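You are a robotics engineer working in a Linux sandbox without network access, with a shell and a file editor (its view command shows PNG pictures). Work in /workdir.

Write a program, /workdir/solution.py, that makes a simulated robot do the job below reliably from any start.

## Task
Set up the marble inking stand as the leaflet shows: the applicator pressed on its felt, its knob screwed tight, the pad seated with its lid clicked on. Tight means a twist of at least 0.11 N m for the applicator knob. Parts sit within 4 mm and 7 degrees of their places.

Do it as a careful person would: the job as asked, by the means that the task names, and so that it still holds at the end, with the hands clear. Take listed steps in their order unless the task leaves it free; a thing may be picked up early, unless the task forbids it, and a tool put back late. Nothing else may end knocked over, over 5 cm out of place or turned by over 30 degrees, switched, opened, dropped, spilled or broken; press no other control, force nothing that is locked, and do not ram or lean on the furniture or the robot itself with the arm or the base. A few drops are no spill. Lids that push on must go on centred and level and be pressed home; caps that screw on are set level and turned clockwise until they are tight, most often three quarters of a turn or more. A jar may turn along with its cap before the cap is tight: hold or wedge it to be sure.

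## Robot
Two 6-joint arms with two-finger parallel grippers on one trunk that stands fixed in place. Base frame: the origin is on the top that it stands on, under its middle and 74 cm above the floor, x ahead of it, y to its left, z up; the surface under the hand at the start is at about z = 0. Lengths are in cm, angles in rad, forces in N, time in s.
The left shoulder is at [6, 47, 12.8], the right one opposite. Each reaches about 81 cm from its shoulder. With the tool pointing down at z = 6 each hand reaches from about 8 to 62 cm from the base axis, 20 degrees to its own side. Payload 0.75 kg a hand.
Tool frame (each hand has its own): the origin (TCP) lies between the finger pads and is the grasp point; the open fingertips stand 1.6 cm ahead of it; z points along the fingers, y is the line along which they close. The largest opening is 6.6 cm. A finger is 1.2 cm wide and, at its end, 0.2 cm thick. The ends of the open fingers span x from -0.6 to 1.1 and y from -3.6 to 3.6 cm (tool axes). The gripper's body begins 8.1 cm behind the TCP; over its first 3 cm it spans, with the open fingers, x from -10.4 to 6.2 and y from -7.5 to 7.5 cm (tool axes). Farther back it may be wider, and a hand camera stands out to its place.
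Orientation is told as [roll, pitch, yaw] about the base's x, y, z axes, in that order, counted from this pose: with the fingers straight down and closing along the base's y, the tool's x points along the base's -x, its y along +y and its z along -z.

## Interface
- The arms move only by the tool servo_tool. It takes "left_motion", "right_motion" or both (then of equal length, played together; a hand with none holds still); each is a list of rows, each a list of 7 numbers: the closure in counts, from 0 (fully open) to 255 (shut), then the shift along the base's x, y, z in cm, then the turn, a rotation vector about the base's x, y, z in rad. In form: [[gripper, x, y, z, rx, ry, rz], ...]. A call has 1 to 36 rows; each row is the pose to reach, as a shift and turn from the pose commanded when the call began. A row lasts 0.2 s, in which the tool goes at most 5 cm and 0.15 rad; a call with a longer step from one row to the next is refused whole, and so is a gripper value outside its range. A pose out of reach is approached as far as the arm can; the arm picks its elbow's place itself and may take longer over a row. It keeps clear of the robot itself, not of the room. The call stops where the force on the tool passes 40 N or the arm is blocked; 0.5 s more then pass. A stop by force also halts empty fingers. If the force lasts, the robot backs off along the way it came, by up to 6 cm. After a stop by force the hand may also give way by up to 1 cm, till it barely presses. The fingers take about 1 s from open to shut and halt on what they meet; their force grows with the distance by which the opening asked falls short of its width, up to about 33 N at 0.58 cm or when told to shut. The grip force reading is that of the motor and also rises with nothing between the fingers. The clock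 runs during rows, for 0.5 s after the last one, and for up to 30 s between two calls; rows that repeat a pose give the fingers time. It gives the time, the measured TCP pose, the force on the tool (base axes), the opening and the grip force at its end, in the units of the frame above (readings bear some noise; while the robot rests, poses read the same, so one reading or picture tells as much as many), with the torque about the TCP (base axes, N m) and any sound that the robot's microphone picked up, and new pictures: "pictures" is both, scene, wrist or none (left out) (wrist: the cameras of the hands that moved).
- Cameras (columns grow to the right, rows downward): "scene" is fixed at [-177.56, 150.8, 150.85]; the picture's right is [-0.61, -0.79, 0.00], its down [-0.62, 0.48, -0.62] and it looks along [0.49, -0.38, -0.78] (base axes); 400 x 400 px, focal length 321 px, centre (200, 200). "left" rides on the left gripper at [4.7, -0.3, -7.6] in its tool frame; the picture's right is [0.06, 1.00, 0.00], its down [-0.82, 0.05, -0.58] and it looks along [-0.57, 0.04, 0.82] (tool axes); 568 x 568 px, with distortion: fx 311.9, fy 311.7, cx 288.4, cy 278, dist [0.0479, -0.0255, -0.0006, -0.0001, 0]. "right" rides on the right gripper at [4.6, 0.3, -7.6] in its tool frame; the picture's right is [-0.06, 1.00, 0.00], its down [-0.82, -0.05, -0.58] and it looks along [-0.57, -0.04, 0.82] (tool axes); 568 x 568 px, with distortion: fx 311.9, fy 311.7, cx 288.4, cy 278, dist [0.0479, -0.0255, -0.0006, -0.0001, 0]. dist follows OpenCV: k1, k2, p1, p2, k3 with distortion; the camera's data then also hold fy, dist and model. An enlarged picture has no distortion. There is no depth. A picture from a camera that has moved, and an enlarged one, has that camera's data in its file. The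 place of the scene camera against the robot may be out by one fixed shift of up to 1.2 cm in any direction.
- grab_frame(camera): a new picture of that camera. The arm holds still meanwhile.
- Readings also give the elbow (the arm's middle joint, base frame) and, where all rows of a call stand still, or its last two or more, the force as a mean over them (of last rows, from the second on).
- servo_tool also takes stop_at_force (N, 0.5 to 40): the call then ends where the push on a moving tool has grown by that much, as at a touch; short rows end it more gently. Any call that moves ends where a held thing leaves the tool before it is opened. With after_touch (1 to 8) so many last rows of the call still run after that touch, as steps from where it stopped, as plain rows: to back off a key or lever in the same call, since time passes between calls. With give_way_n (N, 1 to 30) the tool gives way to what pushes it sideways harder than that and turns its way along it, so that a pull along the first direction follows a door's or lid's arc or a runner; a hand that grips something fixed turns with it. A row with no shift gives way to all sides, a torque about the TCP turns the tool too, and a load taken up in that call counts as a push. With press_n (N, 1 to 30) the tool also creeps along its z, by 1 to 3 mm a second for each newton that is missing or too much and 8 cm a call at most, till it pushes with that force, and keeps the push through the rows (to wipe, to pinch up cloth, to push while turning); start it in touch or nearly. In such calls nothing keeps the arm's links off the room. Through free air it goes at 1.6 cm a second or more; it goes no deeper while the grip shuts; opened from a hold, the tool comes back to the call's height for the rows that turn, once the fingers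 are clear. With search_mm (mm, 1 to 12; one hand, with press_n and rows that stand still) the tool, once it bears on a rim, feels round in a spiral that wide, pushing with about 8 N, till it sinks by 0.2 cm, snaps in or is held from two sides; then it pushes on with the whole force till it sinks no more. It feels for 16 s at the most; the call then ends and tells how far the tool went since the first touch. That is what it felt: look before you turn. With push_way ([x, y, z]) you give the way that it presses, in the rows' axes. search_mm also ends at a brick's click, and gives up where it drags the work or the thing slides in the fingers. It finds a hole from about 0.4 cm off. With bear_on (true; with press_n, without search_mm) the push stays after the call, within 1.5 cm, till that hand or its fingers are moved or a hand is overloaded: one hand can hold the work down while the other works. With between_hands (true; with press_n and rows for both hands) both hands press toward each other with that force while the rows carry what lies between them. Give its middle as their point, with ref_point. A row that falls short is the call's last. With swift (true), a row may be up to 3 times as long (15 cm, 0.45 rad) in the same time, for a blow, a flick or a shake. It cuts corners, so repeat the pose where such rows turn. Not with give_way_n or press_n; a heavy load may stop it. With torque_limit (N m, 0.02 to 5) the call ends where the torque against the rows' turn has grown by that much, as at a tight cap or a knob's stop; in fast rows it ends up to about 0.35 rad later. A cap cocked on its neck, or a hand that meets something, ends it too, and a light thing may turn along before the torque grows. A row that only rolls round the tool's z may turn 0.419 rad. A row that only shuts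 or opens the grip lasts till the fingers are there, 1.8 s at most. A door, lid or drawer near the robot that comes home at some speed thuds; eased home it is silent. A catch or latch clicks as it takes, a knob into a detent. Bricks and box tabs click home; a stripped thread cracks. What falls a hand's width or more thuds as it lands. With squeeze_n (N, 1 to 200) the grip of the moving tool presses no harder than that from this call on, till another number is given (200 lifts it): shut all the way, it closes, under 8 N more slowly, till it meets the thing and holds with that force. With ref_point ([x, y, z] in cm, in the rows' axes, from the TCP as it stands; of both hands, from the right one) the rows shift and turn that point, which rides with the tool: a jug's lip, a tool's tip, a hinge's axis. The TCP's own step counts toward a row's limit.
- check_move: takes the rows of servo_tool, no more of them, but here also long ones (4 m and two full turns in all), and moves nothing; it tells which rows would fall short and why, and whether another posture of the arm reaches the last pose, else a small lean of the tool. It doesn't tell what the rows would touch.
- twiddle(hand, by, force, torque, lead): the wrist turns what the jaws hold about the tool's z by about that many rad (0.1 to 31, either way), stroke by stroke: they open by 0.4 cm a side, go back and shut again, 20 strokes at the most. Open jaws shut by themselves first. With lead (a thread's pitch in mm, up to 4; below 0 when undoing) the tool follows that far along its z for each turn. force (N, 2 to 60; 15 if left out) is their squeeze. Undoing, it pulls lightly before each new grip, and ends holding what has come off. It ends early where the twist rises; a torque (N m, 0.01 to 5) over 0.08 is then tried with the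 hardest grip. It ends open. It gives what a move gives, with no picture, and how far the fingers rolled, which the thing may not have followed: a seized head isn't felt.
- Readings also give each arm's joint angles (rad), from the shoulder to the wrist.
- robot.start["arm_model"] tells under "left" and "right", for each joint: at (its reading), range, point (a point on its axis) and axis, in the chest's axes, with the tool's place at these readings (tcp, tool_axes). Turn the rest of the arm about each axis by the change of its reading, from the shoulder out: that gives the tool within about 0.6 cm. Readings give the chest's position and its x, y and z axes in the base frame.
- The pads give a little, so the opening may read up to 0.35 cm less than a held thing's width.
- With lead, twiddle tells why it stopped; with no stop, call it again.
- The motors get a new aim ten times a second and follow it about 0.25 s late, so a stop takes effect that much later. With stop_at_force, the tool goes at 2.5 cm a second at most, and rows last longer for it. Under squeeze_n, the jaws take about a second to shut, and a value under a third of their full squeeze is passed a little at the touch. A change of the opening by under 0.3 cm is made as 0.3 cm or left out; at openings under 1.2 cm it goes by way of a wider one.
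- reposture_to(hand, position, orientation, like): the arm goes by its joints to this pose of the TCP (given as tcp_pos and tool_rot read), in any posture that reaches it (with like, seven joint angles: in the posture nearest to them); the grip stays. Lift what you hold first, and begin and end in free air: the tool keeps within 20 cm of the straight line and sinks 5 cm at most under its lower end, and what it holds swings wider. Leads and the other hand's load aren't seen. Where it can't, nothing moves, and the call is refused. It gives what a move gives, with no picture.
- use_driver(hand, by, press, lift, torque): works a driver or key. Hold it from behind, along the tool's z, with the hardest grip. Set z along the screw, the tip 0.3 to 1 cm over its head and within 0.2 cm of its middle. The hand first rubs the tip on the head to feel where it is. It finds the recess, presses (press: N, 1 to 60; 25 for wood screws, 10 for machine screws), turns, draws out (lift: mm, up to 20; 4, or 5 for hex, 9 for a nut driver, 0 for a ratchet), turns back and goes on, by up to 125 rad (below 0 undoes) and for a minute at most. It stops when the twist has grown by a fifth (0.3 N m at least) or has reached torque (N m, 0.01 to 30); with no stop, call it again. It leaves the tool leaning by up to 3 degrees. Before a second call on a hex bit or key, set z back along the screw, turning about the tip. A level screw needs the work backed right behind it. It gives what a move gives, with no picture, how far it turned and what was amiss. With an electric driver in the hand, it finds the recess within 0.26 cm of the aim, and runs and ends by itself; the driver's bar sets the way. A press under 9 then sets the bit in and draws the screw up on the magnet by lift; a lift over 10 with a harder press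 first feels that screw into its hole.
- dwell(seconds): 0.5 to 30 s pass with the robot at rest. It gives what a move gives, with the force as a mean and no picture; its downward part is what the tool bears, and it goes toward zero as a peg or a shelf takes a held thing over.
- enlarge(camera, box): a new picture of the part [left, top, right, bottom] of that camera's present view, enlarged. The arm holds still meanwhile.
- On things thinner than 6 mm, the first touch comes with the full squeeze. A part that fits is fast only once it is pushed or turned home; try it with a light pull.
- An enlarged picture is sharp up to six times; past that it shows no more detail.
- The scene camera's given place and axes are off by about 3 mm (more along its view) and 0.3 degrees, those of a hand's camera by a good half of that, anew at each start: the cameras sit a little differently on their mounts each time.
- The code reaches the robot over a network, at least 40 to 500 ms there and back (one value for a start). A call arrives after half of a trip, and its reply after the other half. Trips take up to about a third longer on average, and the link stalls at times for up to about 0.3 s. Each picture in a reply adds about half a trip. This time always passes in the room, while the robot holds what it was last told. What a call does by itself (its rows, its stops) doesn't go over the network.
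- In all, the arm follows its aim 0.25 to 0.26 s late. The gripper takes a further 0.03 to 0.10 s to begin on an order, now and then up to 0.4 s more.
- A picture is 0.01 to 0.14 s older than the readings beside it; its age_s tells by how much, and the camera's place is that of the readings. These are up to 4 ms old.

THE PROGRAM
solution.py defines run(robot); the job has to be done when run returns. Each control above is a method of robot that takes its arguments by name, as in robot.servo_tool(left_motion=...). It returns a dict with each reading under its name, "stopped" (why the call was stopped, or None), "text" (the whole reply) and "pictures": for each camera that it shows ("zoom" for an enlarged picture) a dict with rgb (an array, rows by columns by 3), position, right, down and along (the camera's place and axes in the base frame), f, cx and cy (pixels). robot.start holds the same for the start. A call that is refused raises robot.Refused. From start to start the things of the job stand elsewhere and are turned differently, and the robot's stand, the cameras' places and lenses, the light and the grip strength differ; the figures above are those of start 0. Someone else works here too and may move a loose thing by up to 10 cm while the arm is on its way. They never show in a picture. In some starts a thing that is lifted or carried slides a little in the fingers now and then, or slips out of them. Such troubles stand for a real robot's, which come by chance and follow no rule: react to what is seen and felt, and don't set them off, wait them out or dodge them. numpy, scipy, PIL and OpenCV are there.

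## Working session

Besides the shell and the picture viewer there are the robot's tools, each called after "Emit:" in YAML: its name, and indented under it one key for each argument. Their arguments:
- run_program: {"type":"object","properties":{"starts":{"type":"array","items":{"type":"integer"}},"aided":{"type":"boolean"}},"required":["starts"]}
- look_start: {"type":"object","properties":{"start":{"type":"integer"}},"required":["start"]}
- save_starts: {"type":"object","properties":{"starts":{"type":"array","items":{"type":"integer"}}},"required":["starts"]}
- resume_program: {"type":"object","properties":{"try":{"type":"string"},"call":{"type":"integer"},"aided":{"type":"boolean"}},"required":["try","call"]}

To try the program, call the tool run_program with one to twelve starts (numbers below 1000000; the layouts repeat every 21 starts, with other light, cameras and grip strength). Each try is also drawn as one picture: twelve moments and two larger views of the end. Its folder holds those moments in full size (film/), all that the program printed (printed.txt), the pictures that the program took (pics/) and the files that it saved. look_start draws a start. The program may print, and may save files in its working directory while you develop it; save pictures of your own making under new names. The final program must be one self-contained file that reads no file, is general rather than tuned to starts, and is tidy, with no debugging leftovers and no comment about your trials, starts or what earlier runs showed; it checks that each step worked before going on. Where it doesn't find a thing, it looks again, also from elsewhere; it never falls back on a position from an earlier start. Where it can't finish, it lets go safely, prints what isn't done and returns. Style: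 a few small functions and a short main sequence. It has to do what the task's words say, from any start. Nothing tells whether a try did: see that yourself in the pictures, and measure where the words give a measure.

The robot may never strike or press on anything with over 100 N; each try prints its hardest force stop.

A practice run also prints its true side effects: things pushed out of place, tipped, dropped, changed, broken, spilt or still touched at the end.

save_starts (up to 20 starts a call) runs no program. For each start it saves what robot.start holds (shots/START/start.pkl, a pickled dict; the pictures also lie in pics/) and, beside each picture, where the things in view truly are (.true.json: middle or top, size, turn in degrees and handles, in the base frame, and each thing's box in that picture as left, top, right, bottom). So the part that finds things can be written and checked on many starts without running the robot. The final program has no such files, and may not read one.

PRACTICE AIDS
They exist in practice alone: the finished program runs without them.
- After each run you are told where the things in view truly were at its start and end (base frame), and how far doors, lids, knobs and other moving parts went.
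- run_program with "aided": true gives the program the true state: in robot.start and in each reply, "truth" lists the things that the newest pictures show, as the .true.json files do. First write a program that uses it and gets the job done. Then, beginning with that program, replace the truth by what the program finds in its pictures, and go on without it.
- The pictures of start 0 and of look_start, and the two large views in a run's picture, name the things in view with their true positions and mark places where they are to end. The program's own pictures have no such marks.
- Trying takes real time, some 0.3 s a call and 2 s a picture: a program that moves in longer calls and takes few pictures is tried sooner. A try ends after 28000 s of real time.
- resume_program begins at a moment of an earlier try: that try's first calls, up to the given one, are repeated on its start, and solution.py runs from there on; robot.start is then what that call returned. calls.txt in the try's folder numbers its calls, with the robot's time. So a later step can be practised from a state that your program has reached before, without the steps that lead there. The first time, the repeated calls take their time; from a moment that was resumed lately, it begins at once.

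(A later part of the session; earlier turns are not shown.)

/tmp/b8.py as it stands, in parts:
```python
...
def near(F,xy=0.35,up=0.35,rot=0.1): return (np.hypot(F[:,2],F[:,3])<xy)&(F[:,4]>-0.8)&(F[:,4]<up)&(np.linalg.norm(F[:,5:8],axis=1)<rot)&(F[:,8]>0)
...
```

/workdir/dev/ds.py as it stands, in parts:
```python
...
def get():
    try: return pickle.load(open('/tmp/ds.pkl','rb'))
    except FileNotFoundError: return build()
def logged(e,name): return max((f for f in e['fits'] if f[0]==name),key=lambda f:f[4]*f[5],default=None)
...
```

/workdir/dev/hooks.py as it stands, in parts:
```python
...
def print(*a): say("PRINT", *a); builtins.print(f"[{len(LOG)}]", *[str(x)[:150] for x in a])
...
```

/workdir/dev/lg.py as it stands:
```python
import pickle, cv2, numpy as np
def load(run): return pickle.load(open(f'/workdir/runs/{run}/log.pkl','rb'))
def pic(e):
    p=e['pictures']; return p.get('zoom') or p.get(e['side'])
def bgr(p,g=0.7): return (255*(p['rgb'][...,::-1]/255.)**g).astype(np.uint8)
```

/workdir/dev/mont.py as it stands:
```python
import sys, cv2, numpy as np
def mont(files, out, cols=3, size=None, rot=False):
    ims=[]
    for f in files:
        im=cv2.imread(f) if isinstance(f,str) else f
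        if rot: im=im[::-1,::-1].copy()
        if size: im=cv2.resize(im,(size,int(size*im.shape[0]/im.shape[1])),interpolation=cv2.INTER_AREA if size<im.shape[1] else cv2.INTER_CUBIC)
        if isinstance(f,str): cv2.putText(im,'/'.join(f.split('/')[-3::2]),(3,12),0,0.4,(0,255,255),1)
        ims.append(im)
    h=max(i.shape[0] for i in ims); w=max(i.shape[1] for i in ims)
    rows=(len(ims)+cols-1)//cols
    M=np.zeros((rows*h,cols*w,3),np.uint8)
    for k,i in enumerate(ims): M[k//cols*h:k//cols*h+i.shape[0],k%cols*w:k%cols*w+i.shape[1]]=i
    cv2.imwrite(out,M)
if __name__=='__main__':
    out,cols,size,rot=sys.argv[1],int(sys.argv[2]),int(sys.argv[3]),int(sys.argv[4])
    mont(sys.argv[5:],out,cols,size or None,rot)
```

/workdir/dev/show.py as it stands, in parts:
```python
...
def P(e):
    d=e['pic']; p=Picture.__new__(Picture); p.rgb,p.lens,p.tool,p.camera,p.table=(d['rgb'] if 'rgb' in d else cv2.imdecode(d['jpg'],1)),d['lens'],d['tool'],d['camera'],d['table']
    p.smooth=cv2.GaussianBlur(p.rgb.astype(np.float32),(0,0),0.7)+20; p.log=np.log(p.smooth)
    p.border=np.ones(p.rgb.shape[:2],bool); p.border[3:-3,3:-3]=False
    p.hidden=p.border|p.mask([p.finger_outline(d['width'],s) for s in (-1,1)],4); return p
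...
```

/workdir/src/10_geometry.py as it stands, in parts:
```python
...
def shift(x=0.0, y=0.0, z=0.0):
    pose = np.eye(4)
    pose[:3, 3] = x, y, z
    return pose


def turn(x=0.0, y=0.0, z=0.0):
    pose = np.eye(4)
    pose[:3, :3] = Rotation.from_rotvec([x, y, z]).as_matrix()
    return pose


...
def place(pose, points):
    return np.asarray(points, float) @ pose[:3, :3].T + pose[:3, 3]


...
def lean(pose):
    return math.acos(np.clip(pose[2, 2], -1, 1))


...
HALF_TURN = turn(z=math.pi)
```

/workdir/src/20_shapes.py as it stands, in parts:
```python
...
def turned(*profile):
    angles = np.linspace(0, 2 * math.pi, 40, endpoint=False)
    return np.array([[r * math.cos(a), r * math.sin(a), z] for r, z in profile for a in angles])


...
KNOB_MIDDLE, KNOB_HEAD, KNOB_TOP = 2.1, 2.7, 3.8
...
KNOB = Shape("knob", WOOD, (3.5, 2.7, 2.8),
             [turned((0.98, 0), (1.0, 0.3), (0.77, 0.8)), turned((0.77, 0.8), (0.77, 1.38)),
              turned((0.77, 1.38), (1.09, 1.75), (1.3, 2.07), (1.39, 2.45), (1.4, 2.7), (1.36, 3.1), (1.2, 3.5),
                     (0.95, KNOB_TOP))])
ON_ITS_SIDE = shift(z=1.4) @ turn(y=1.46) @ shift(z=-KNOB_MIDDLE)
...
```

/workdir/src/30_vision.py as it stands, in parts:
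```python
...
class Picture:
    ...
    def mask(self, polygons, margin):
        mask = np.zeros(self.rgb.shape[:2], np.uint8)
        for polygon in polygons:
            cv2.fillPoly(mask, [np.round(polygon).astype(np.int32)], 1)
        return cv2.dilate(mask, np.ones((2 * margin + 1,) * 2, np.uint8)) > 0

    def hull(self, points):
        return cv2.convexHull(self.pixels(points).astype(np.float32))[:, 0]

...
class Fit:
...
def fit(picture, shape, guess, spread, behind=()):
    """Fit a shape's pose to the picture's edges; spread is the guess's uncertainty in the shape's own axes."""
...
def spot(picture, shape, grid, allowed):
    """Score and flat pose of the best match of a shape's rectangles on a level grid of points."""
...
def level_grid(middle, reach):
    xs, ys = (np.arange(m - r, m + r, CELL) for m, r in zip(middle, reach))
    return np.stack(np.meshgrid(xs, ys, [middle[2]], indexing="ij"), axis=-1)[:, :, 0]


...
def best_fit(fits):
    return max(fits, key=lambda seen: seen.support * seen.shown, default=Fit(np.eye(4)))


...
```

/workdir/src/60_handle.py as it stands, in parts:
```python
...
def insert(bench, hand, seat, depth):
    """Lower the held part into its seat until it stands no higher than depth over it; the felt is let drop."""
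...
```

```bash
cd /workdir; grep -n "locate knob\|LOCATED knob\|PRINT" runs/032_start7/out.txt | cut -c1-190 | head -30; echo; grep -n "locate knob\|LOCATED knob\|PRINT" runs/032_start18/out.txt | cut -c1-190 | head -30; cat dev/show.py; cat dev/ds.py; cat dev/build.py
```

```text
12:[32] PRINT felt: injected drop
22:[53] PRINT felt: the felt has moved
35:[88]   locate knob 4 [12.6 34.4  1.9] lean 80 su 0.96/1.00 [([13.0, 34.0, 2.2], 90)]
36:[88]   LOCATED knob (array([12.6, 34.4,  1.9]), 80) ([13.0, 34.0, 2.2], 90)
48:[105] PRINT knob: injected drop
50:[113]   locate knob 4 [19.   2.7  4.2] lean 6 su 0.35/1.00 [([18.9, 3.3, 1.9], 180)]
51:[113]   locate knob 13 [18.2  4.   0.8] lean 15 su 0.53/1.00 [([18.9, 3.3, 1.9], 180)]
52:[113]   locate knob 13 [18.2  4.   0.8] lean 15 su 0.53/1.00 [([18.9, 3.3, 1.9], 180)]
53:[115]   locate knob 4 [0.  0.  2.1] lean 0 su 0.00/0.00 [([18.9, 3.3, 1.9], 180)]
54:[115]   locate knob 13 [18.2  4.7  1.2] lean 76 su 0.71/1.00 [([18.9, 3.3, 1.9], 180)]
55:[115]   locate knob 13 [18.2  4.7  1.2] lean 76 su 0.71/1.00 [([18.9, 3.3, 1.9], 180)]
56:[117]   locate knob 4 [18.1  3.9  2.4] lean 4 su 0.60/1.00 [([18.9, 3.3, 1.9], 180)]
57:[117]   locate knob 13 [18.6  4.2  0.9] lean 7 su 0.60/1.00 [([18.9, 3.3, 1.9], 180)]
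58:[117]   locate knob 13 [18.6  4.2  0.9] lean 7 su 0.60/1.00 [([18.9, 3.3, 1.9], 180)]
59:[117]   LOCATED knob (array([18.1,  3.9,  2.4]), 4) ([18.9, 3.3, 1.9], 180)
68:[137] PRINT block: injected drop
84:[186]   locate knob 4 [19.1  3.1  0.3] lean 73 su 0.54/1.00 [([18.9, 3.3, 1.9], 180)]
85:[186]   locate knob 13 [18.5  4.6  3.6] lean 6 su 0.50/1.00 [([18.9, 3.3, 1.9], 180)]
86:[186]   locate knob 13 [19.   3.6  0.8] lean 5 su 0.48/1.00 [([18.9, 3.3, 1.9], 180)]
87:[188]   locate knob 4 [14.6 -0.8  2.7] lean 96 su 0.43/1.00 [([18.9, 3.3, 1.9], 180)]
88:[188]   locate knob 13 [19.1  3.8  0.8] lean 1 su 0.84/1.00 [([18.9, 3.3, 1.9], 180)]
89:[190]   locate knob 4 [19.   3.2  0.1] lean 57 su 0.71/1.00 [([18.9, 3.3, 1.9], 180)]
90:[190]   locate knob 13 [19.1  3.1  0.4] lean 80 su 0.54/1.00 [([18.9, 3.3, 1.9], 180)]
91:[190]   locate knob 13 [19.1  3.1  0.4] lean 80 su 0.54/1.00 [([18.9, 3.3, 1.9], 180)]
92:[190]   LOCATED knob (array([19. ,  3.2,  0.1]), 57) ([18.9, 3.3, 1.9], 180)
95:[195] PRINT knob: the knob has moved
98:[201]   locate knob 4 [18.2  4.1  2.2] lean 8 su 0.59/1.00 [([18.9, 3.3, 1.9], 180)]
99:[201]   locate knob 13 [18.2  4.1  2.2] lean 8 su 0.59/1.00 [([18.9, 3.3, 1.9], 180)]
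100:[201]   locate knob 13 [18.2  4.1  2.2] lean 8 su 0.59/1.00 [([18.9, 3.3, 1.9], 180)]
101:[201]   LOCATED knob (array([18.2,  4.1,  2.2]), 8) ([18.9, 3.3, 1.9], 180)

12:[33] PRINT felt: injected drop
25:[68]   locate knob 4 [15.3 35.   1.4] lean 89 su 0.95/1.00 [([15.5, 35.8, 2.2], 90)]
26:[68]   LOCATED knob (array([15.3, 35. ,  1.4]), 89) ([15.5, 35.8, 2.2], 90)
35:[87] PRINT knob: injected drop
37:[95]   locate knob 4 [22.2  4.2  1.3] lean 9 su 0.76/1.00 [([22.4, 3.6, 3.3], 180)]
38:[95]   LOCATED knob (array([22.2,  4.2,  1.3]), 9) ([22.4, 3.6, 3.3], 180)
48:[117] PRINT block: injected drop
70:[180]   locate knob 4 [22.   4.3  1.6] lean 9 su 0.79/1.00 [([22.2, 3.8, 3.3], 180)]
71:[180]   LOCATED knob (array([22. ,  4.3,  1.6]), 9) ([22.2, 3.8, 3.3], 180)
77:[195] PRINT knob: the knob has slipped in the fingers
96:[243]   locate knob 4 [21.6  4.3  1.1] lean 7 su 0.80/1.00 [([21.9, 3.8, 3.3], 180)]
97:[243]   LOCATED knob (array([21.6,  4.3,  1.1]), 7) ([21.9, 3.8, 3.3], 180)
105:[266] PRINT knob: injected drop
122:[312]   locate knob 4 [22.2  3.5  3.2] lean 3 su 0.68/1.00 [([22.2, 3.4, 3.3], 180)]
123:[312]   locate knob 13 [0.  0.  2.1] lean 0 su 0.00/0.00 [([22.2, 3.4, 3.3], 180)]
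124:[312]   locate knob 13 [22.1  3.6  2.7] lean 4 su 0.70/1.00 [([22.2, 3.4, 3.3], 180)]
125:[312]   LOCATED knob (array([22.1,  3.6,  2.7]), 4) ([22.2, 3.4, 3.3], 180)
156:[355] PRINT knob: the fingers missed
160:[373]   locate knob 4 [0.  0.  2.1] lean 0 su 0.00/0.00 [([18.6, -8.7, 1.3], 76)]
161:[373]   locate knob 13 [0.  0.  2.1] lean 0 su 0.00/0.00 [([18.6, -8.7, 1.3], 76)]
162:[373]   locate knob 13 [0.  0.  2.1] lean 0 su 0.00/0.00 [([18.6, -8.7, 1.3], 76)]
163:[375]   locate knob 4 [15.7 -3.2  2.9] lean 82 su 0.55/1.00 [([18.6, -8.7, 1.3], 76)]
164:[375]   locate knob 13 [ 18.1 -10.9   0.6] lean 75 su 0.87/1.00 [([18.6, -8.7, 1.3], 76)]
165:[377]   locate knob 4 [ 17.8 -10.4   1. ] lean 76 su 0.75/1.00 [([18.6, -8.7, 1.3], 76)]
166:[377]   locate knob 13 [ 17.8 -10.4   1. ] lean 77 su 0.69/1.00 [([18.6, -8.7, 1.3], 76)]
167:[377]   locate knob 13 [ 17.8 -10.4   1. ] lean 77 su 0.69/1.00 [([18.6, -8.7, 1.3], 76)]
168:[377]   LOCATED knob (array([ 17.8, -10.4,   1. ]), 76) ([18.6, -8.7, 1.3], 76)
177:[408]   locate knob 4 [20.7  1.6  2.9] lean 86 su 0.77/1.00 [([21.6, 2.8, 2.7], 76)]
178:[408]   LOCATED knob (array([20.7,  1.6,  2.9]), 86) ([21.6, 2.8, 2.7], 76)
187:[438]   locate knob 4 [20.5  0.7  2.7] lean 2 su 0.75/1.00 [([20.9, 2.2, 3.3], 0)]
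"""show.py RUN [n ...]: montage of logged pictures with the last fit of each shape drawn in"""
import sys; sys.path.insert(0,'/workdir/dev')
from dv import *
SH={s.name:s for s in NAMES.values()}
def P(e):
    d=e['pic']; p=Picture.__new__(Picture); p.rgb,p.lens,p.tool,p.camera,p.table=(d['rgb'] if 'rgb' in d else cv2.imdecode(d['jpg'],1)),d['lens'],d['tool'],d['camera'],d['table']
    p.smooth=cv2.GaussianBlur(p.rgb.astype(np.float32),(0,0),0.7)+20; p.log=np.log(p.smooth)
    p.border=np.ones(p.rgb.shape[:2],bool); p.border[3:-3,3:-3]=False
    p.hidden=p.border|p.mask([p.finger_outline(d['width'],s) for s in (-1,1)],4); return p
def entries(run): return [e for e in load(run) if 'pic' in e]
def best(e):
    B={}
    for name,g,sp,pose,su,sh,by,*_ in e['fits']:
        if name not in B or su*sh>B[name][1]*B[name][2]: B[name]=(pose,su,sh)
    return B
if __name__=='__main__':
    E=entries(sys.argv[1]); a=sys.argv[2:]
    opt=dict(x.split('=') for x in a if '=' in x); ns=[x for x in a if '=' not in x]
    if not ns: print([(e['n'],''.join(k[0:2] for k in best(e))) for e in E]); sys.exit()
    want=[n for x in ns for n in (range(int(x.split('-')[0]),int(x.split('-')[1])+1) if '-' in x else [int(x)])]
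    size=int(opt.get('size',430)); crop=tuple(map(float,opt['crop'].split(','))) if 'crop' in opt else (284,284,284)
    ims=[]
    for e in E:
        if e['n'] not in want: continue
        B=best(e) if 'raw' not in opt else {}
        ims.append(label(overlay(P(e),[(SH[k],v[0]) for k,v in B.items()],crop=crop,size=size),f"{e['n']} "+' '.join(f'{k} {v[1]:.2f}' for k,v in B.items())))
    mont(ims,'/tmp/m.png',int(opt.get('cols',1300//size)))
"""Compact dataset of logged pictures with fits and truth: ds.get(shape) -> list of dicts"""
import sys; sys.path.insert(0,'/workdir/dev')
from show import *
import dv
def build():
    D=[]
    for run in sorted(os.listdir('/workdir/runs')):
        if run[:3]<'020' or not os.path.exists(f'/workdir/runs/{run}/log.pkl'): continue
        for e in entries(run):
            if 'rgb' in e['pic']: e['pic']['jpg']=cv2.imencode('.jpg',e['pic'].pop('rgb'),[cv2.IMWRITE_JPEG_QUALITY,97,cv2.IMWRITE_JPEG_SAMPLING_FACTOR,cv2.IMWRITE_JPEG_SAMPLING_FACTOR_444])[1]
            D.append(dict(run=run,n=e['n'],by=e.get('by'),load=e.get('load'),held=e.get('held'),pic=e['pic'],fits=e['fits'],truth={t['name'].split()[-1]:t for t in e.get('truth',[])}))
    pickle.dump(D,open('/tmp/ds.pkl','wb')); return D
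def get():
    try: return pickle.load(open('/tmp/ds.pkl','rb'))
    except FileNotFoundError: return build()
def logged(e,name): return max((f for f in e['fits'] if f[0]==name),key=lambda f:f[4]*f[5],default=None)
def centre(sh,pose): return place(pose,[0,0,{'block':1.5,'knob':1.9}.get(sh.name,sh.size[2]/2)])
if __name__=='__main__':
    D=build(); import collections
    print(len(D),collections.Counter((e['by'],k) for e in D for k in {f[0] for f in e['fits']}))
"""build.py [final | dev | inject SALT part[:rows]... | path/to/experiment.py]"""
import sys, glob
mode = sys.argv[1] if len(sys.argv) > 1 else 'dev'
text = ''.join(open(f).read() for f in sorted(glob.glob('/workdir/src/*.py')))
if mode.endswith('.py'): text += '\n\n' + open(mode).read()
if mode != 'final': text += open('/workdir/dev/hooks.py').read()
if mode == 'inject':
    tops = {a.split(':')[0]: int((a + ':70').split(':')[1]) for a in sys.argv[3:]}
    text += f'\nSALT, TOPS = {sys.argv[2]}, {tops}\n' + open('/workdir/dev/inject.py').read()
compile(text, 'solution.py', 'exec')
open('/workdir/solution.py', 'w').write(text)
```

```bash
cd /workdir; python3 dev/show.py 032_start7 113 115 117 186 188 190 size=430 raw=1; cp /tmp/m.png /tmp/m7.png; python3 dev/show.py 032_start18 95 180 243 312 438 408 size=430 raw=1
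```

```text
(no output)
```

View /tmp/m7.png

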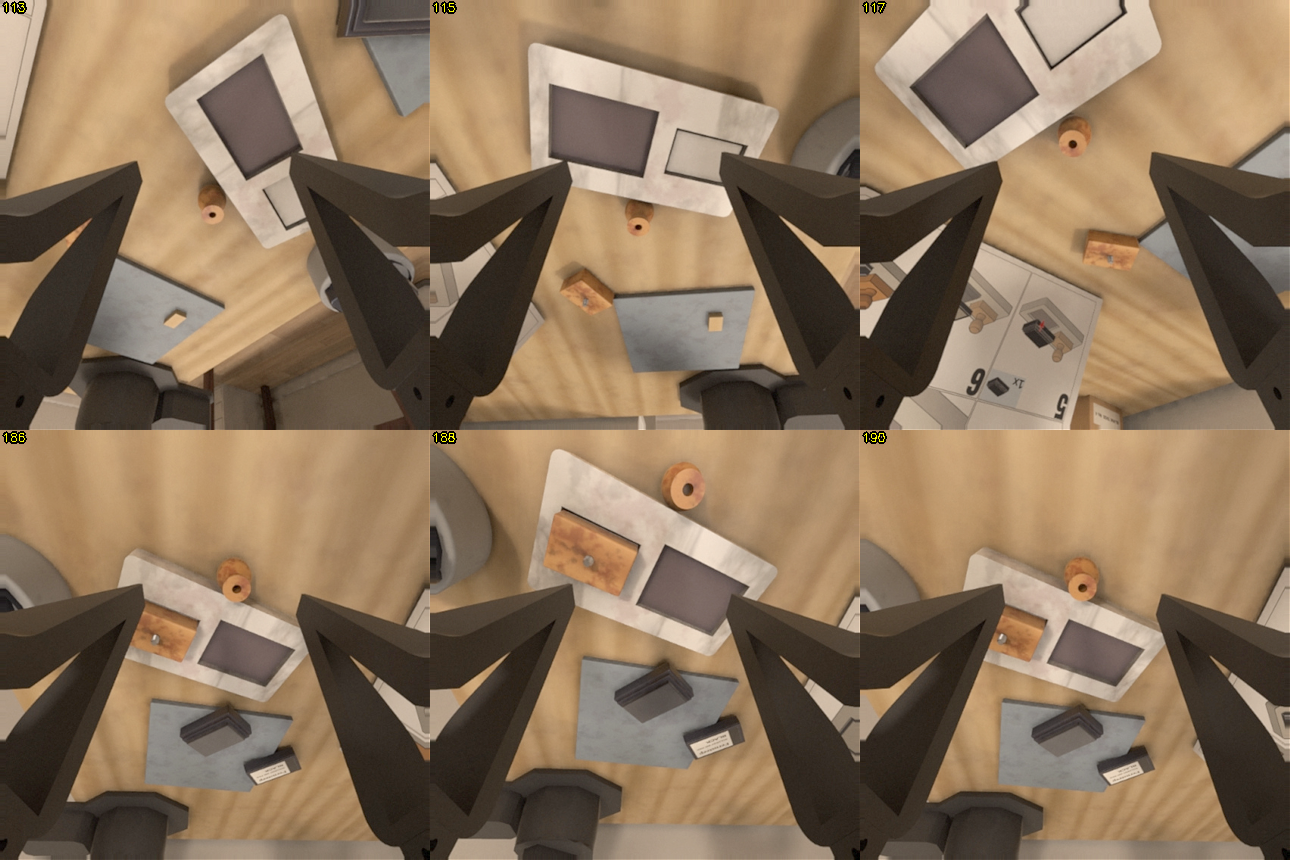

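View /tmp/m.png

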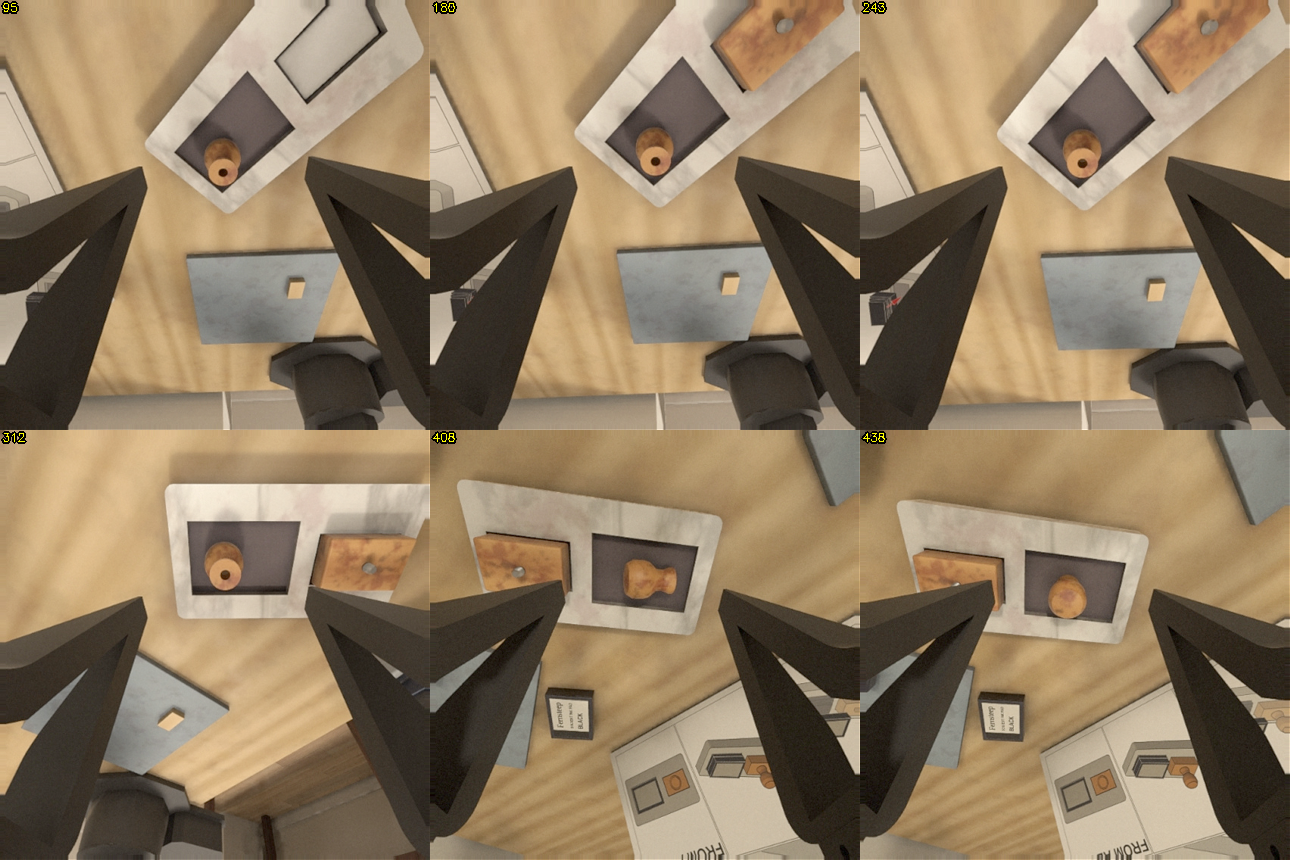

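```bash
cd /workdir; cat dev/dv.py | head -40; python3 dev/ds.py | cut -c1-300; cat > /tmp/t1.py <<'E'
import sys; sys.path.insert(0,'/workdir/dev')
from ds import *
D=[e for e in get() if e['by']=='look_over' and logged(e,'knob') and 'knob' in e['truth']]
UPT=shift(z=KNOB_TOP)@turn(x=math.pi)
import collections
print(collections.Counter(round(e['truth']['knob']['tilt']/45) for e in D))
for e in D:
    t=e['truth']['knob']
    if 45<t['tilt']<135 and hash(e['run'])%4: continue
    p=P(e); near=np.array(t['centre']); R=collections.defaultdict(lambda:Fit(np.eye(4)))
    for h in (0.3,1.8,3.3):
        grid=level_grid((*near[:2],h),(4+2.75,)*2); al=np.linalg.norm(grid[...,:2]-near[:2],axis=-1)<4
        sc,flat=spot(p,KNOB,grid,al)
        if sc<0.4: continue
        for k,s in enumerate([ON_ITS_SIDE,HALF_TURN@ON_ITS_SIDE,np.eye(4),UPT]):
            f=fit(p,KNOB,flat@shift(z=-1.4)@s,(1,.5,.5,.15,.15,1e-3))
            key='lie' if k<2 else 'up' if k==2 else 'down'
            R[key]=best_fit([R[key],f])
    print(e['run'],e['n'],t['tilt'],' '.join(f"{k} {R[k].support:.2f}/{round(math.degrees(lean(R[k].pose)))}" for k in ('lie','up','down')), '<<<' if (t['tilt']>135)!=(max(R,key=lambda k:R[k].support*R[k].shown)=='down') else '')
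E
python3 /tmp/t1.py > /tmp/t1.out; grep -c . /tmp/t1.out; head -1 /tmp/t1.out; awk '$3>135 || /<<</' /tmp/t1.out; awk '$3<45' /tmp/t1.out | head -40
```

```text
import sys, glob, pickle, os, time
sys.path.insert(0,'/workdir/dev')
for _f in sorted(glob.glob('/workdir/src/*.py')): exec(compile(open(_f).read(), _f, 'exec'))
from lg import load, pic, bgr
from mont import mont
np.set_printoptions(precision=2,suppress=True,linewidth=200)
NAMES={'white blending felt':FELT,'applicator block':BLOCK,'applicator knob':KNOB,'small solvent pad':PAD,'solvent pad lid':LID,'marble inking stand':STAND}
RUNS={s:(f'009_start{s}' if s<10 and s!=2 else f'010_start{s}') for s in range(20)}
def tool_of(e,side=None):
    side=side or e['side']; T=shift(*e[side+'_tcp_pos']); T[:3,:3]=Rotation.from_euler('xyz',e[side+'_tool_rot']).as_matrix(); return T@DOWN
def picture_of(e,mount=np.zeros(3)): return Picture(pic(e),tool_of(e),e[e['side']+'_gripper_width'],mount)
def truth_pose(t):
    T=shift(*t['centre'])@turn(z=math.radians(t['yaw']))
    if 'knob' in t['name'] and t['tilt']>45: T=T@turn(y=math.radians(t['tilt']))
    return T@shift(z=-t['size'][2]/2)
def overlay(p,things,crop=None,size=300,gamma=0.7):
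    im=(255*(p.rgb[...,::-1]/255.)**gamma).astype(np.uint8)
    if crop is None:
        q=np.vstack([p.pixels(place(things[0][1],c)) for c in things[0][0].pieces]); c=(q.min(0)+q.max(0))/2; h=(q.max(0)-q.min(0)).max()/2+14
    else: c,h=np.array(crop[:2],float),crop[2]
    k=size/(2*h); M=np.array([[k,0,size/2-k*c[0]],[0,k,size/2-k*c[1]]])
    im=cv2.warpAffine(im,M,(size,size),flags=cv2.INTER_CUBIC)
    for j,(sh,T) in enumerate(things):
        for u in p.pixels(place(T,outline(p,sh,T)[0]))[::2]:
            cv2.circle(im,tuple(int(x) for x in np.clip((M@[*u,1])*16,-1e5,1e5)),10,[(0,255,0),(0,0,255),(255,0,255),(255,255,0)][j%4],-1,cv2.LINE_AA,4)
    return im
def label(im,s): cv2.putText(im,s,(2,11),0,0.38,(0,0,0),3); cv2.putText(im,s,(2,11),0,0.38,(0,255,255),1); return im
3940 Counter({('miss_of', 'stand'): 1013, ('seize', 'knob'): 388, ('check_hold', 'knob'): 270, ('look_over', 'stand'): 216, ('look_over', 'knob'): 209, ('seize', 'block'): 183, ('inspect', 'stand'): 157, ('seize', 'lid'): 131, ('seize', 'felt'): 130, ('check_hold', 'felt'): 122, ('look_over', 'block
114
Counter({2: 110, 0: 68, 4: 27})
021_start1 469 177 lie 0.61/84 up 0.56/7 down 0.71/178 
021_start1 471 177 lie 0.70/63 up 0.56/4 down 0.83/177 
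021_start1 519 166 lie 0.40/84 up 0.27/1 down 0.39/170 <<<
021_start1 541 166 lie 0.39/83 up 0.36/4 down 0.41/174 
021_start1 555 166 lie 0.56/73 up 0.50/11 down 0.37/173 <<<
021_start1 557 166 lie 0.50/82 up 0.69/1 down 0.63/171 <<<
021_start1 559 166 lie 0.64/78 up 0.50/10 down 0.41/172 <<<
021_start1 577 166 lie 0.41/88 up 0.72/6 down 0.66/169 <<<
032_start18 95 180 lie 0.71/63 up 0.60/14 down 0.77/172 
032_start18 180 180 lie 0.63/68 up 0.78/8 down 0.80/173 
032_start18 243 180 lie 0.71/74 up 0.71/7 down 0.86/173 
032_start18 312 180 lie 0.52/82 up 0.68/5 down 0.80/178 
032_start7 113 180 lie 0.41/85 up 0.57/16 down 0.68/177 
032_start7 115 180 lie 0.66/77 up 0.52/16 down 0.83/176 
032_start7 117 180 lie 0.47/78 up 0.60/4 down 0.94/177 
032_start7 186 180 lie 0.54/79 up 0.55/6 down 0.79/178 
032_start7 188 180 lie 0.47/93 up 0.87/3 down 0.90/178 
032_start7 190 180 lie 0.51/81 up 0.54/3 down 0.90/177 
032_start7 201 180 lie 0.37/82 up 0.62/8 down 0.81/177 
032_start7 221 180 lie 0.71/76 up 0.57/2 down 0.83/176 
032_start7 231 180 lie 0.56/76 up 0.60/5 down 0.78/178 
032_start7 249 180 lie 0.68/73 up 0.60/2 down 0.84/177 
032_start7 265 180 lie 0.46/84 up 0.61/8 down 0.72/177 
032_start7 283 180 lie 0.50/78 up 0.54/3 down 0.91/176 
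032_start7 285 180 lie 0.45/82 up 0.69/7 down 0.80/179 
032_start7 304 180 lie 0.56/98 up 0.85/4 down 0.90/179 
032_start7 306 180 lie 0.49/80 up 0.55/7 down 0.93/178 
Counter({2: 110, 0: 68, 4: 27})
020_start3 133 0 lie 0.58/84 up 0.88/2 down 0.58/176 
021_start0 149 0 lie 0.59/77 up 1.00/7 down 0.95/172 
021_start0 267 0 lie 0.50/78 up 0.80/2 down 0.44/166 
021_start1 310 0 lie 0.60/81 up 0.97/1 down 0.69/171 
021_start1 424 0 lie 0.59/86 up 0.91/2 down 0.70/165 
021_start2 202 0 lie 0.52/86 up 0.97/2 down 0.55/169 
021_start2 204 0 lie 0.62/76 up 0.97/3 down 0.90/166 
021_start4 163 0 lie 0.60/92 up 0.86/3 down 0.65/170 
022_start1 103 0 lie 0.57/83 up 0.91/1 down 0.67/172 
022_start1 163 0 lie 0.70/66 up 0.97/3 down 0.57/171 
022_start4 71 0 lie 0.52/87 up 0.77/1 down 0.48/175 
022_start4 112 0 lie 0.59/86 up 0.88/2 down 0.51/172 
022_start6 72 0 lie 0.47/71 up 0.80/5 down 0.61/172 
022_start6 111 0 lie 0.63/74 up 0.93/6 down 0.55/172 
022_start7 108 0 lie 0.60/85 up 0.97/5 down 0.61/172 
022_start7 179 0 lie 0.52/88 up 0.93/1 down 0.61/176 
022_start7 181 0 lie 0.45/90 up 0.90/2 down 0.60/177 
022_start7 183 0 lie 0.52/79 up 0.80/4 down 0.56/176 
022_start9 75 0 lie 0.63/89 up 0.97/2 down 0.52/169 
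022_start9 116 0 lie 0.52/92 up 0.88/5 down 0.59/174 
023_start3 134 0 lie 0.64/88 up 0.97/3 down 0.64/173 
023_start3 156 0 lie 0.58/82 up 0.99/2 down 0.61/178 
023_start3 221 0 lie 0.66/78 up 0.93/3 down 0.82/164 
029_start0 94 0 lie 0.61/91 up 0.90/4 down 0.63/171 
029_start0 155 0 lie 0.65/92 up 0.96/2 down 0.76/170 
029_start1 99 0 lie 0.51/86 up 0.88/1 down 0.64/171 
029_start1 139 0 lie 0.60/74 up 0.92/1 down 0.66/173 
029_start3 112 0 lie 0.46/90 up 0.87/2 down 0.58/176 
029_start3 157 0 lie 0.58/76 up 0.88/2 down 0.68/168 
029_start5 112 0 lie 0.61/84 up 0.99/3 down 0.66/176 
029_start5 160 0 lie 0.54/89 up 0.82/1 down 0.59/179 
029_start6 77 0 lie 0.57/77 up 0.97/5 down 0.51/175 
029_start6 130 0 lie 0.60/75 up 0.96/9 down 0.95/167 
029_start9 92 0 lie 0.53/89 up 0.93/3 down 0.74/165 
029_start9 153 0 lie 0.53/86 up 0.89/5 down 0.59/173 
031_start10 75 0 lie 0.51/77 up 0.74/2 down 0.54/175 
031_start10 134 0 lie 0.57/89 up 0.89/3 down 0.68/178 
031_start11 80 0 lie 0.62/69 up 0.93/3 down 0.88/164 
031_start11 126 0 lie 0.59/86 up 0.96/1 down 0.62/172 
```

```bash
cd /workdir; cat > /tmp/t1.py <<'E'
import sys; sys.path.insert(0,'/workdir/dev')
from ds import *
D=[e for e in get() if e['by']=='look_over' and logged(e,'knob') and 'knob' in e['truth']]
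UPT=shift(z=KNOB_TOP)@turn(x=math.pi)
import collections
def hole(p,pose,z):
    end=p.mask([p.hull(place(pose,turned((0.75,z))))],0)&~p.hidden
    if not end.any(): return 0
    l=p.log[end,0]; return np.median(l)-np.percentile(l,5)
out=[]
for e in D:
    t=e['truth']['knob']
    p=P(e); near=np.array(t['centre']); R=collections.defaultdict(lambda:Fit(np.eye(4)))
    for h in (0.3,1.8,3.3):
        grid=level_grid((*near[:2],h),(4+2.75,)*2); al=np.linalg.norm(grid[...,:2]-near[:2],axis=-1)<4
        sc,flat=spot(p,KNOB,grid,al)
        if sc<0.4: continue
        for k,s in enumerate([ON_ITS_SIDE,HALF_TURN@ON_ITS_SIDE,np.eye(4),UPT]):
            f=fit(p,KNOB,flat@shift(z=-1.4)@s,(1,.5,.5,.15,.15,1e-3))
            key='lie' if k<2 else 'up' if k==2 else 'down'
            R[key]=best_fit([R[key],f])
    out.append((e['run'],e['n'],t['tilt'],*[R[k].support*R[k].shown for k in ('lie','up','down')],hole(p,R['up'].pose,KNOB_TOP),hole(p,R['down'].pose,0)))
pickle.dump(out,open('/tmp/t1.pkl','wb'))
for name,sel in (('up',lambda t:t<45),('lie',lambda t:45<=t<135),('down',lambda t:t>=135)):
    A=np.array([o[3:] for o in out if sel(o[2])]); print(name,len(A)); print(np.percentile(A,[0,5,25,50,75,95,100],axis=0).T)
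for o in out:
    if o[2]>135: print(*o[:3],np.array(o[3:]))
E
time python3 /tmp/t1.py
```

```text
up 68
[[0.45 0.47 0.52 0.58 0.6  0.65 0.7 ]
 [0.71 0.77 0.86 0.9  0.94 0.98 1.  ]
 [0.38 0.49 0.58 0.64 0.69 0.89 0.95]
 [0.08 0.11 0.14 0.16 0.17 0.2  0.22]
 [0.09 0.12 0.15 0.17 0.19 0.2  0.3 ]]
lie 110
[[0.   0.   0.74 0.88 0.94 0.98 1.  ]
 [0.   0.   0.51 0.62 0.69 0.78 0.88]
 [0.   0.   0.52 0.6  0.66 0.76 0.84]
 [0.   0.   0.09 0.11 0.15 0.28 0.41]
 [0.   0.   0.1  0.13 0.19 0.31 0.95]]
down 27
[[0.37 0.39 0.47 0.52 0.63 0.71 0.71]
 [0.27 0.4  0.54 0.6  0.68 0.83 0.87]
 [0.37 0.4  0.7  0.8  0.85 0.92 0.94]
 [0.13 0.2  0.92 1.08 1.22 1.31 1.48]
 [0.16 0.18 0.99 1.07 1.21 1.31 1.35]]
021_start1 469 177 [0.61 0.56 0.71 0.92 0.99]
021_start1 471 177 [0.7  0.56 0.83 1.16 1.19]
021_start1 519 166 [0.4  0.27 0.39 0.13 0.19]
021_start1 541 166 [0.39 0.36 0.41 0.19 0.2 ]
021_start1 555 166 [0.56 0.5  0.37 0.9  0.16]
021_start1 557 166 [0.5  0.69 0.63 1.28 0.73]
021_start1 559 166 [0.64 0.5  0.41 0.82 0.17]
021_start1 577 166 [0.41 0.72 0.66 1.48 1.06]
032_start18 95 180 [0.71 0.6  0.77 1.32 1.33]
032_start18 180 180 [0.63 0.78 0.8  1.21 1.27]
032_start18 243 180 [0.71 0.71 0.86 0.81 1.19]
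032_start18 312 180 [0.52 0.68 0.8  1.14 1.02]
032_start7 113 180 [0.41 0.57 0.68 0.23 1.19]
032_start7 115 180 [0.66 0.52 0.83 1.16 1.26]
032_start7 117 180 [0.47 0.6  0.94 1.26 1.28]
032_start7 186 180 [0.54 0.55 0.79 1.13 1.07]
032_start7 188 180 [0.47 0.87 0.9  1.11 1.  ]
032_start7 190 180 [0.51 0.54 0.9  0.97 1.07]
032_start7 201 180 [0.37 0.62 0.81 1.26 1.23]
032_start7 221 180 [0.71 0.57 0.83 0.93 1.05]
032_start7 231 180 [0.56 0.6  0.78 1.29 1.24]
032_start7 249 180 [0.68 0.6  0.84 0.96 1.09]
032_start7 265 180 [0.46 0.61 0.72 1.22 1.35]
032_start7 283 180 [0.5  0.54 0.91 1.05 1.16]
032_start7 285 180 [0.45 0.69 0.8  1.08 1.19]
032_start7 304 180 [0.56 0.85 0.9  1.06 0.93]
032_start7 306 180 [0.49 0.55 0.93 1.03 1.07]
real	1m24.617s
user	2m46.224s
sys	0m0.364s
```

```bash
cd /workdir; awk -F'[][]' '$2>=425 && $2<=640' runs/032_start18/out.txt | cut -c1-175 | head -90
```

```text
[426]    set_down [-40.7   9.   69.7   1.4  -3.6   4. ] st 1.00/0.24 est [92.  40.7 46.7] true [ 90.6  45.7  47.5 -54.    7. ] Fz 2.5
[428]    set_down [-22.2  -1.8  35.2   0.2  -0.6   0.2] st 0.99/0.37 est [81.2 22.2 12.2] true [ 81.7  25.7  13.5 -57.    4. ] Fz 2.1
[431]    set_down [ 1.6 -3.6 13.3 -0.4 -0.1 -0.2] st 1.00/0.37 est [79.4 -1.6 -9.7] true [ 79.5   1.4  -8.5 -58.    4. ] Fz 2.2
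[438]   locate knob 4 [20.5  0.7  2.7] lean 2 su 0.75/1.00 [([20.9, 2.2, 3.3], 0)]
[438]   locate knob 13 [20.5  0.7  2.7] lean 3 su 0.76/1.00 [([20.9, 2.2, 3.3], 0)]
[438]   LOCATED knob (array([20.5,  0.7,  2.7]), 3) ([20.9, 2.2, 3.3], 0)
[442]    take knob moved [-1.5  4.2  0.1  0.2  2.3  0. ] su 0.99/1.00 at [  4.8  -5.6 101.2]
[445]    take knob moved [ 0.2 -0.   2.7 -4.   0.4  0. ] su 0.99/1.00 at [ 0.8 -0.3 63.6]
[447]    take knob moved [ 1.5  2.1  2.5  1.6 -3.   0. ] su 0.83/1.00 at [ 2.2 -0.  35.8]
[449]    take knob moved [-0.2 -0.2 -0.  -0.9 -0.4  0. ] su 0.87/1.00 at [-1.2  0.3 37.8]
[451]   seize knob left lean 1 w 2.62 Fz 5.3 [-0.6  4.9 17.2]
[453]    hold knob [ 0.2  0.9 -0.1  2.3 -0.1  0. ] su 0.87/0.64 w 2.62 tips [-0.2  4.7 17.1]
[456]    hold knob [ 0.2 -0.5  1.3 -3.2  0.2 -0. ] su 1.00/0.61 w 2.62 tips [-0.2  4.4 16.2]
[458]    line_up [12.8 -9.7 -9.3 -2.3 -0.9 -2. ] st 0.81/0.37 est [-0.9 16.  17.7] true [-0.8 11.4 19.5 73.   6. ] Fz -0.4
[460]    line_up [ 0.7  1.   6.7 -0.2  0.2  0.1] st 0.97/0.22 est [-1.2 -0.1 18.7] true [-0.3 -3.4 17.5 75.   3. ] Fz 3.2
[462]    line_up [ 0.4  0.8  1.  -0.3 -0.   0.2] st 0.97/0.23 est [-0.9 -0.2 13. ] true [-0.3 -3.4 11.5 75.   3. ] Fz 3.0
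[464]    line_up [ 0.8 -0.5 -3.5 -0.6 -0.3  0.2] st 1.00/0.23 est [-0.1  1.   8.5] true [ 1.  -1.9  7.5 75.   3. ] Fz 0.8
[466]    line_up [-0.  -0.4  0.1 -0.3 -0.2 -0.1] st 0.97/0.23 est [ 0.3  0.2 12.1] true [ 1.  -1.9 11.5 74.   3. ] Fz 2.9
[468]    insert [-1.1  2.5  2.3 -0.  -0.3 -0.2] st 0.96/0.25 est [-1.2 -2.5  8.8] true [-0.1 -4.8  8.5 75.   5. ] Fz 9.2
[470]    hold knob [ 0.4 -1.6  0.2 -4.1 -0.3  0. ] su 0.93/0.61 w 2.62 tips [-0.3  4.8 16.3]
[472]    line_up [-0.8 -0.9 -1.2 -0.8 -0.4  0.1] st 0.97/0.23 est [ 1.2 -0.  25.8] true [ 2.4 -1.8 25.5 75.   2. ] Fz 2.0
[474]    line_up [ 0.2  0.6  0.8 -0.1 -0.2  0.2] st 0.96/0.25 est [-0.6 -0.2 12.8] true [ 0.3 -1.2 11.5 77.   4. ] Fz 1.9
[476]    insert [-1.1  2.   2.6  0.2 -0.1  0.2] st 0.96/0.25 est [-0.8 -2.1  9.1] true [ 0.4 -2.7  7.5 77.   4. ] Fz 5.6
[478]    hold knob [ 0.9 -0.7 -1.6  0.4 -1.1 -0. ] su 0.77/0.62 w 2.62 tips [-0.6  5.6 17.9]
[480]    line_up [ 1.6 -0.3 -1.1 -0.1 -0.  -0.1] st 0.96/0.23 est [-0.8  1.4 25.9] true [ 0.1  0.2 26.5 77.   2. ] Fz 1.9
[482]    line_up [ 0.7  1.4  1.2 -0.1 -0.  -0.1] st 0.98/0.25 est [-1.5 -0.3 13.2] true [-1.1 -1.4 13.5 77.   2. ] Fz 2.9
[484]    line_up [ 0.6  1.2  0.5  0.  -0.  -0.2] st 0.96/0.25 est [-1.4 -0.3 12.5] true [-1.1 -1.4 12.5 77.   2. ] Fz 3.7
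[486]    line_up [-0.2  0.3  0.  -0.2  0.1  0.3] st 0.96/0.25 est [-0.1 -0.4 12. ] true [ 0.3 -1.2 12.5 77.   2. ] Fz 6.6
[488]    insert [-2.9 -0.   2.9  0.1  0.2  0.7] st 0.96/0.26 est [ 1.9 -2.2  9.4] true [ 1.8 -2.5 10.5 77.   6. ] Fz 11.9
[490]    hold knob [ 0.2 -2.3  1.9 -4.9 -0.3 -0. ] su 0.71/0.63 w 2.62 tips [-0.1  6.5 16.6]
[492]    line_up [-0.7 -0.6 -1.9 -0.3  0.3  0.4] st 0.97/0.24 est [ 0.9 -0.2 25.1] true [ 0.3 -1.2 24.5 77.  11. ] Fz 1.8
[494]    line_up [-0.   3.2  4.9  0.4  0.3 -0.2] st 0.97/0.27 est [-2.4 -2.1 16.9] true [-3.2 -2.3 16.5 77.  10. ] Fz 8.3
[496]    line_up [ 1.   2.7  3.9  0.3  0.2 -0.4] st 0.97/0.28 est [-2.7 -1.  15.9] true [-4.  -1.6 15.5 77.   8. ] Fz 9.0
[498]    line_up [ 1.5  2.2  3.2  0.2  0.1 -0.4] st 0.97/0.27 est [-2.7 -0.3 15.2] true [-4.1 -0.2 15.5 77.   6. ] Fz 6.2
[500]    line_up [ 1.   2.1  2.9  0.2  0.  -0.3] st 0.98/0.27 est [-2.2 -0.5 14.9] true [-3.3 -0.9 14.5 77.   5. ] Fz 7.1
[502]    line_up [ 0.5  1.2  2.7 -0.   0.1 -0.2] st 0.97/0.26 est [-1.2 -0.4 14.7] true [-1.9 -0.7 14.5 77.   5. ] Fz 6.7
[504]    hold knob [-0.  -0.7 -1.8 -0.6 -0.1  0. ] su 0.76/0.63 w 2.62 tips [ 0.1  7.  18.5]
[506]    line_up [-0.2 -1.3 -0.9 -0.2  0.2  0.2] st 0.97/0.24 est [ 1.1  0.7 26.1] true [ 0.1  0.2 28.5 78.   5. ] Fz 2.3
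[508]    line_up [-0.8  1.9  1.   0.   0.1 -0.3] st 0.97/0.28 est [-0.9 -1.8 13. ] true [-1.8 -2.1 14.5 77.   5. ] Fz 5.3
[510]    line_up [-0.2  0.1  1.1 -0.1  0.  -0.1] st 0.97/0.28 est [ 0.  -0.3 13.1] true [-1.9 -0.7 14.5 77.   5. ] Fz 3.7
[512]    insert [ 0.6  4.4  5.1  0.9  0.3 -0.5] st 0.97/0.27 est [-3.8 -2.4 11.6] true [-4.6 -2.4 13.5 77.   1. ] Fz 8.9
[516]    line_up [ 1.9 -1.7 -2.5 -0.   0.1  0.1] st 0.96/0.24 est [ 0.   2.6 24.5] true [-0.8  2.2 26.5 77.   2. ] Fz 2.3
[518]    line_up [ 0.6  2.8 -0.2 -0.2 -0.1 -0.2] st 0.97/0.27 est [-2.5 -1.3 11.8] true [-3.2 -2.3 14.5 77.   2. ] Fz 3.2
[520]    line_up [ 1.3  0.3  0.1 -0.2 -0.1 -0.2] st 0.97/0.27 est [-1.1  0.8 12.1] true [-2.   0.7 14.5 77.   2. ] Fz 2.8
[522]    line_up [-0.3  0.1  0.8 -0.2  0.1  0.3] st 0.97/0.27 est [ 0.1 -0.3 12.8] true [-0.5 -0.6 15.5 78.   2. ] Fz 2.2
[524]    insert [-0.6  2.   3.9  0.3  0.1  0.4] st 0.97/0.27 est [-1.2 -1.8 10.4] true [-1.8 -2.1 12.5 78.   2. ] Fz 9.0
[524] PRINT knob: the knob would not go in
[539] stand right [18.2  0.5  0.1  0.   0.   0.7] 0.85/0.97
[539] INSPECT block False [0.8 0.9 3.2] tilt 0.5 su 0.62/0.67 true [83.2 -0.4  6.5 47.   0. ]
[539] INSPECT block False [0.8 0.9 3.2] tilt 0.5 su 0.62/0.67 true [83.2 -0.4  6.5 47.   0. ]
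[541]   locate block 4 [0. 0. 0.] lean 0 su 0.00/0.00 [([21.3, 2.4, 3.9], 0)]
[541]   locate block 13 [23.6  4.2 -1.7] lean 16 su 0.44/1.00 [([21.3, 2.4, 3.9], 0)]
[541]   locate block 13 [21.1  3.   2.4] lean 4 su 0.66/1.00 [([21.3, 2.4, 3.9], 0)]
[543]   locate block 4 [21.3  2.7  3.2] lean 9 su 0.56/1.00 [([21.3, 2.4, 3.9], 0)]
[543]   locate block 13 [21.   5.9 -0.7] lean 32 su 0.28/1.00 [([21.3, 2.4, 3.9], 0)]
[543]   locate block 13 [21.6  2.6  2.6] lean 22 su 0.60/1.00 [([21.3, 2.4, 3.9], 0)]
[543]   LOCATED block (array([21.6,  2.6,  2.6]), 22) ([21.3, 2.4, 3.9], 0)
[547]    take block moved [-0.6  3.6  2.  13.3  2.3  2. ] su 0.51/1.00 at [ 1.   1.3 92.1]
[550]    take block moved [ 0.8 -0.7 -0.6  4.6 -2.8 -0.3] su 0.48/1.00 at [ 1.1 -1.5 60.4]
[552]    take block moved [ 0.8  0.3 -0.9  2.3  1.9 -0.2] su 0.54/1.00 at [ 0.6  1.3 31.2]
[554]    take block moved [-1.   0.5 -0.2  0.8 -0.4 -0.1] su 0.40/1.00 at [ 2.7  1.7 31.6]
[554]   seize block right lean 10 w 5.55 Fz 1.3 None
[554] PRINT knob: the block has moved
[559] stand right [18.3  0.4  0.2  0.  -0.   0.7] 0.94/0.93
[559] INSPECT block False [ 0.6 -0.3  0.4] tilt 0.3 su 0.66/0.62 true [83.2 -0.4  6.5 47.   0. ]
[559] INSPECT block False [ 0.6 -0.3  0.4] tilt 0.3 su 0.66/0.62 true [83.2 -0.4  6.5 47.   0. ]
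[561]   locate block 4 [21.2  2.7  3.3] lean 6 su 0.58/1.00 [([21.3, 2.4, 3.9], 0)]
[561]   locate block 13 [21.2  5.6 -0.6] lean 25 su 0.36/1.00 [([21.3, 2.4, 3.9], 0)]
[561]   locate block 13 [21.2  2.7  3.2] lean 9 su 0.58/1.00 [([21.3, 2.4, 3.9], 0)]
[561]   LOCATED block (array([21.2,  2.7,  3.3]), 6) ([21.3, 2.4, 3.9], 0)
[565]    take block moved [-0.6 -0.4 -1.9 -0.4  4.5 -0.1] su 0.64/1.00 at [ 3.3  0.  96.1]
[568]    take block moved [ 0.3  0.3 -1.5  0.8 -3.6  0.1] su 0.45/1.00 at [ 2.4 -2.1 60.6]
[570]    take block moved [-0.3  0.5 -6.7 -0.2 -1.5  1.3] su 0.36/1.00 at [ 2.1  0.  37.9]
[570]   seize block right lean 2 w 5.55 Fz 2.2 None
[570] PRINT knob: the block has moved
[575] stand right [18.2  0.5  0.1  0.   0.   0.7] 0.90/0.93
[575] INSPECT block False [0.5 0.3 0.5] tilt 0.2 su 0.64/0.62 true [83.2 -0.4  6.5 47.   0. ]
[575] INSPECT block False [0.5 0.3 0.5] tilt 0.2 su 0.64/0.62 true [83.2 -0.4  6.5 47.   0. ]
[577]   locate block 4 [21.2  2.6  3.2] lean 11 su 0.61/1.00 [([21.3, 2.4, 3.9], 0)]
[577]   locate block 13 [21.3  6.  -1.2] lean 46 su 0.32/1.00 [([21.3, 2.4, 3.9], 0)]
[577]   locate block 13 [21.2  2.6  3.2] lean 10 su 0.61/1.00 [([21.3, 2.4, 3.9], 0)]
[577]   LOCATED block (array([21.2,  2.6,  3.2]), 11) ([21.3, 2.4, 3.9], 0)
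[581]    take block moved [ -0.1  -0.9   0.6  -0.7 -11.7  -0.8] su 0.57/1.00 at [-0.4 -1.3 77.9]
[584]    take block moved [-2.6  0.6 -3.   0.7  4.3 -0.3] su 0.45/1.00 at [ 6.7  0.9 72.8]
[586]    take block moved [ 6.5  0.3 -2.2  0.8  0.4  1.3] su 0.43/1.00 at [-3.2  0.8 37.9]
[586]   seize block right lean 5 w 5.55 Fz 2.9 None
[586] PRINT knob: the block has moved
[591] stand right [18.3  0.4  0.2  0.  -0.   0.7] 0.94/0.91
[591] INSPECT block False [ 0.5 -0.3  0.2] tilt 0.1 su 0.65/0.62 true [83.2 -0.4  6.5 47.   0. ]
[591] INSPECT block False [ 0.5 -0.3  0.2] tilt 0.1 su 0.65/0.62 true [83.2 -0.4  6.5 47.   0. ]
```

```bash
cd /workdir; python3 dev/show.py 032_start18 456 466 468 470 472 476 488 490 494 512 516 524 size=325 crop=284,250,170 cols=4
```

```text
(no output)
```

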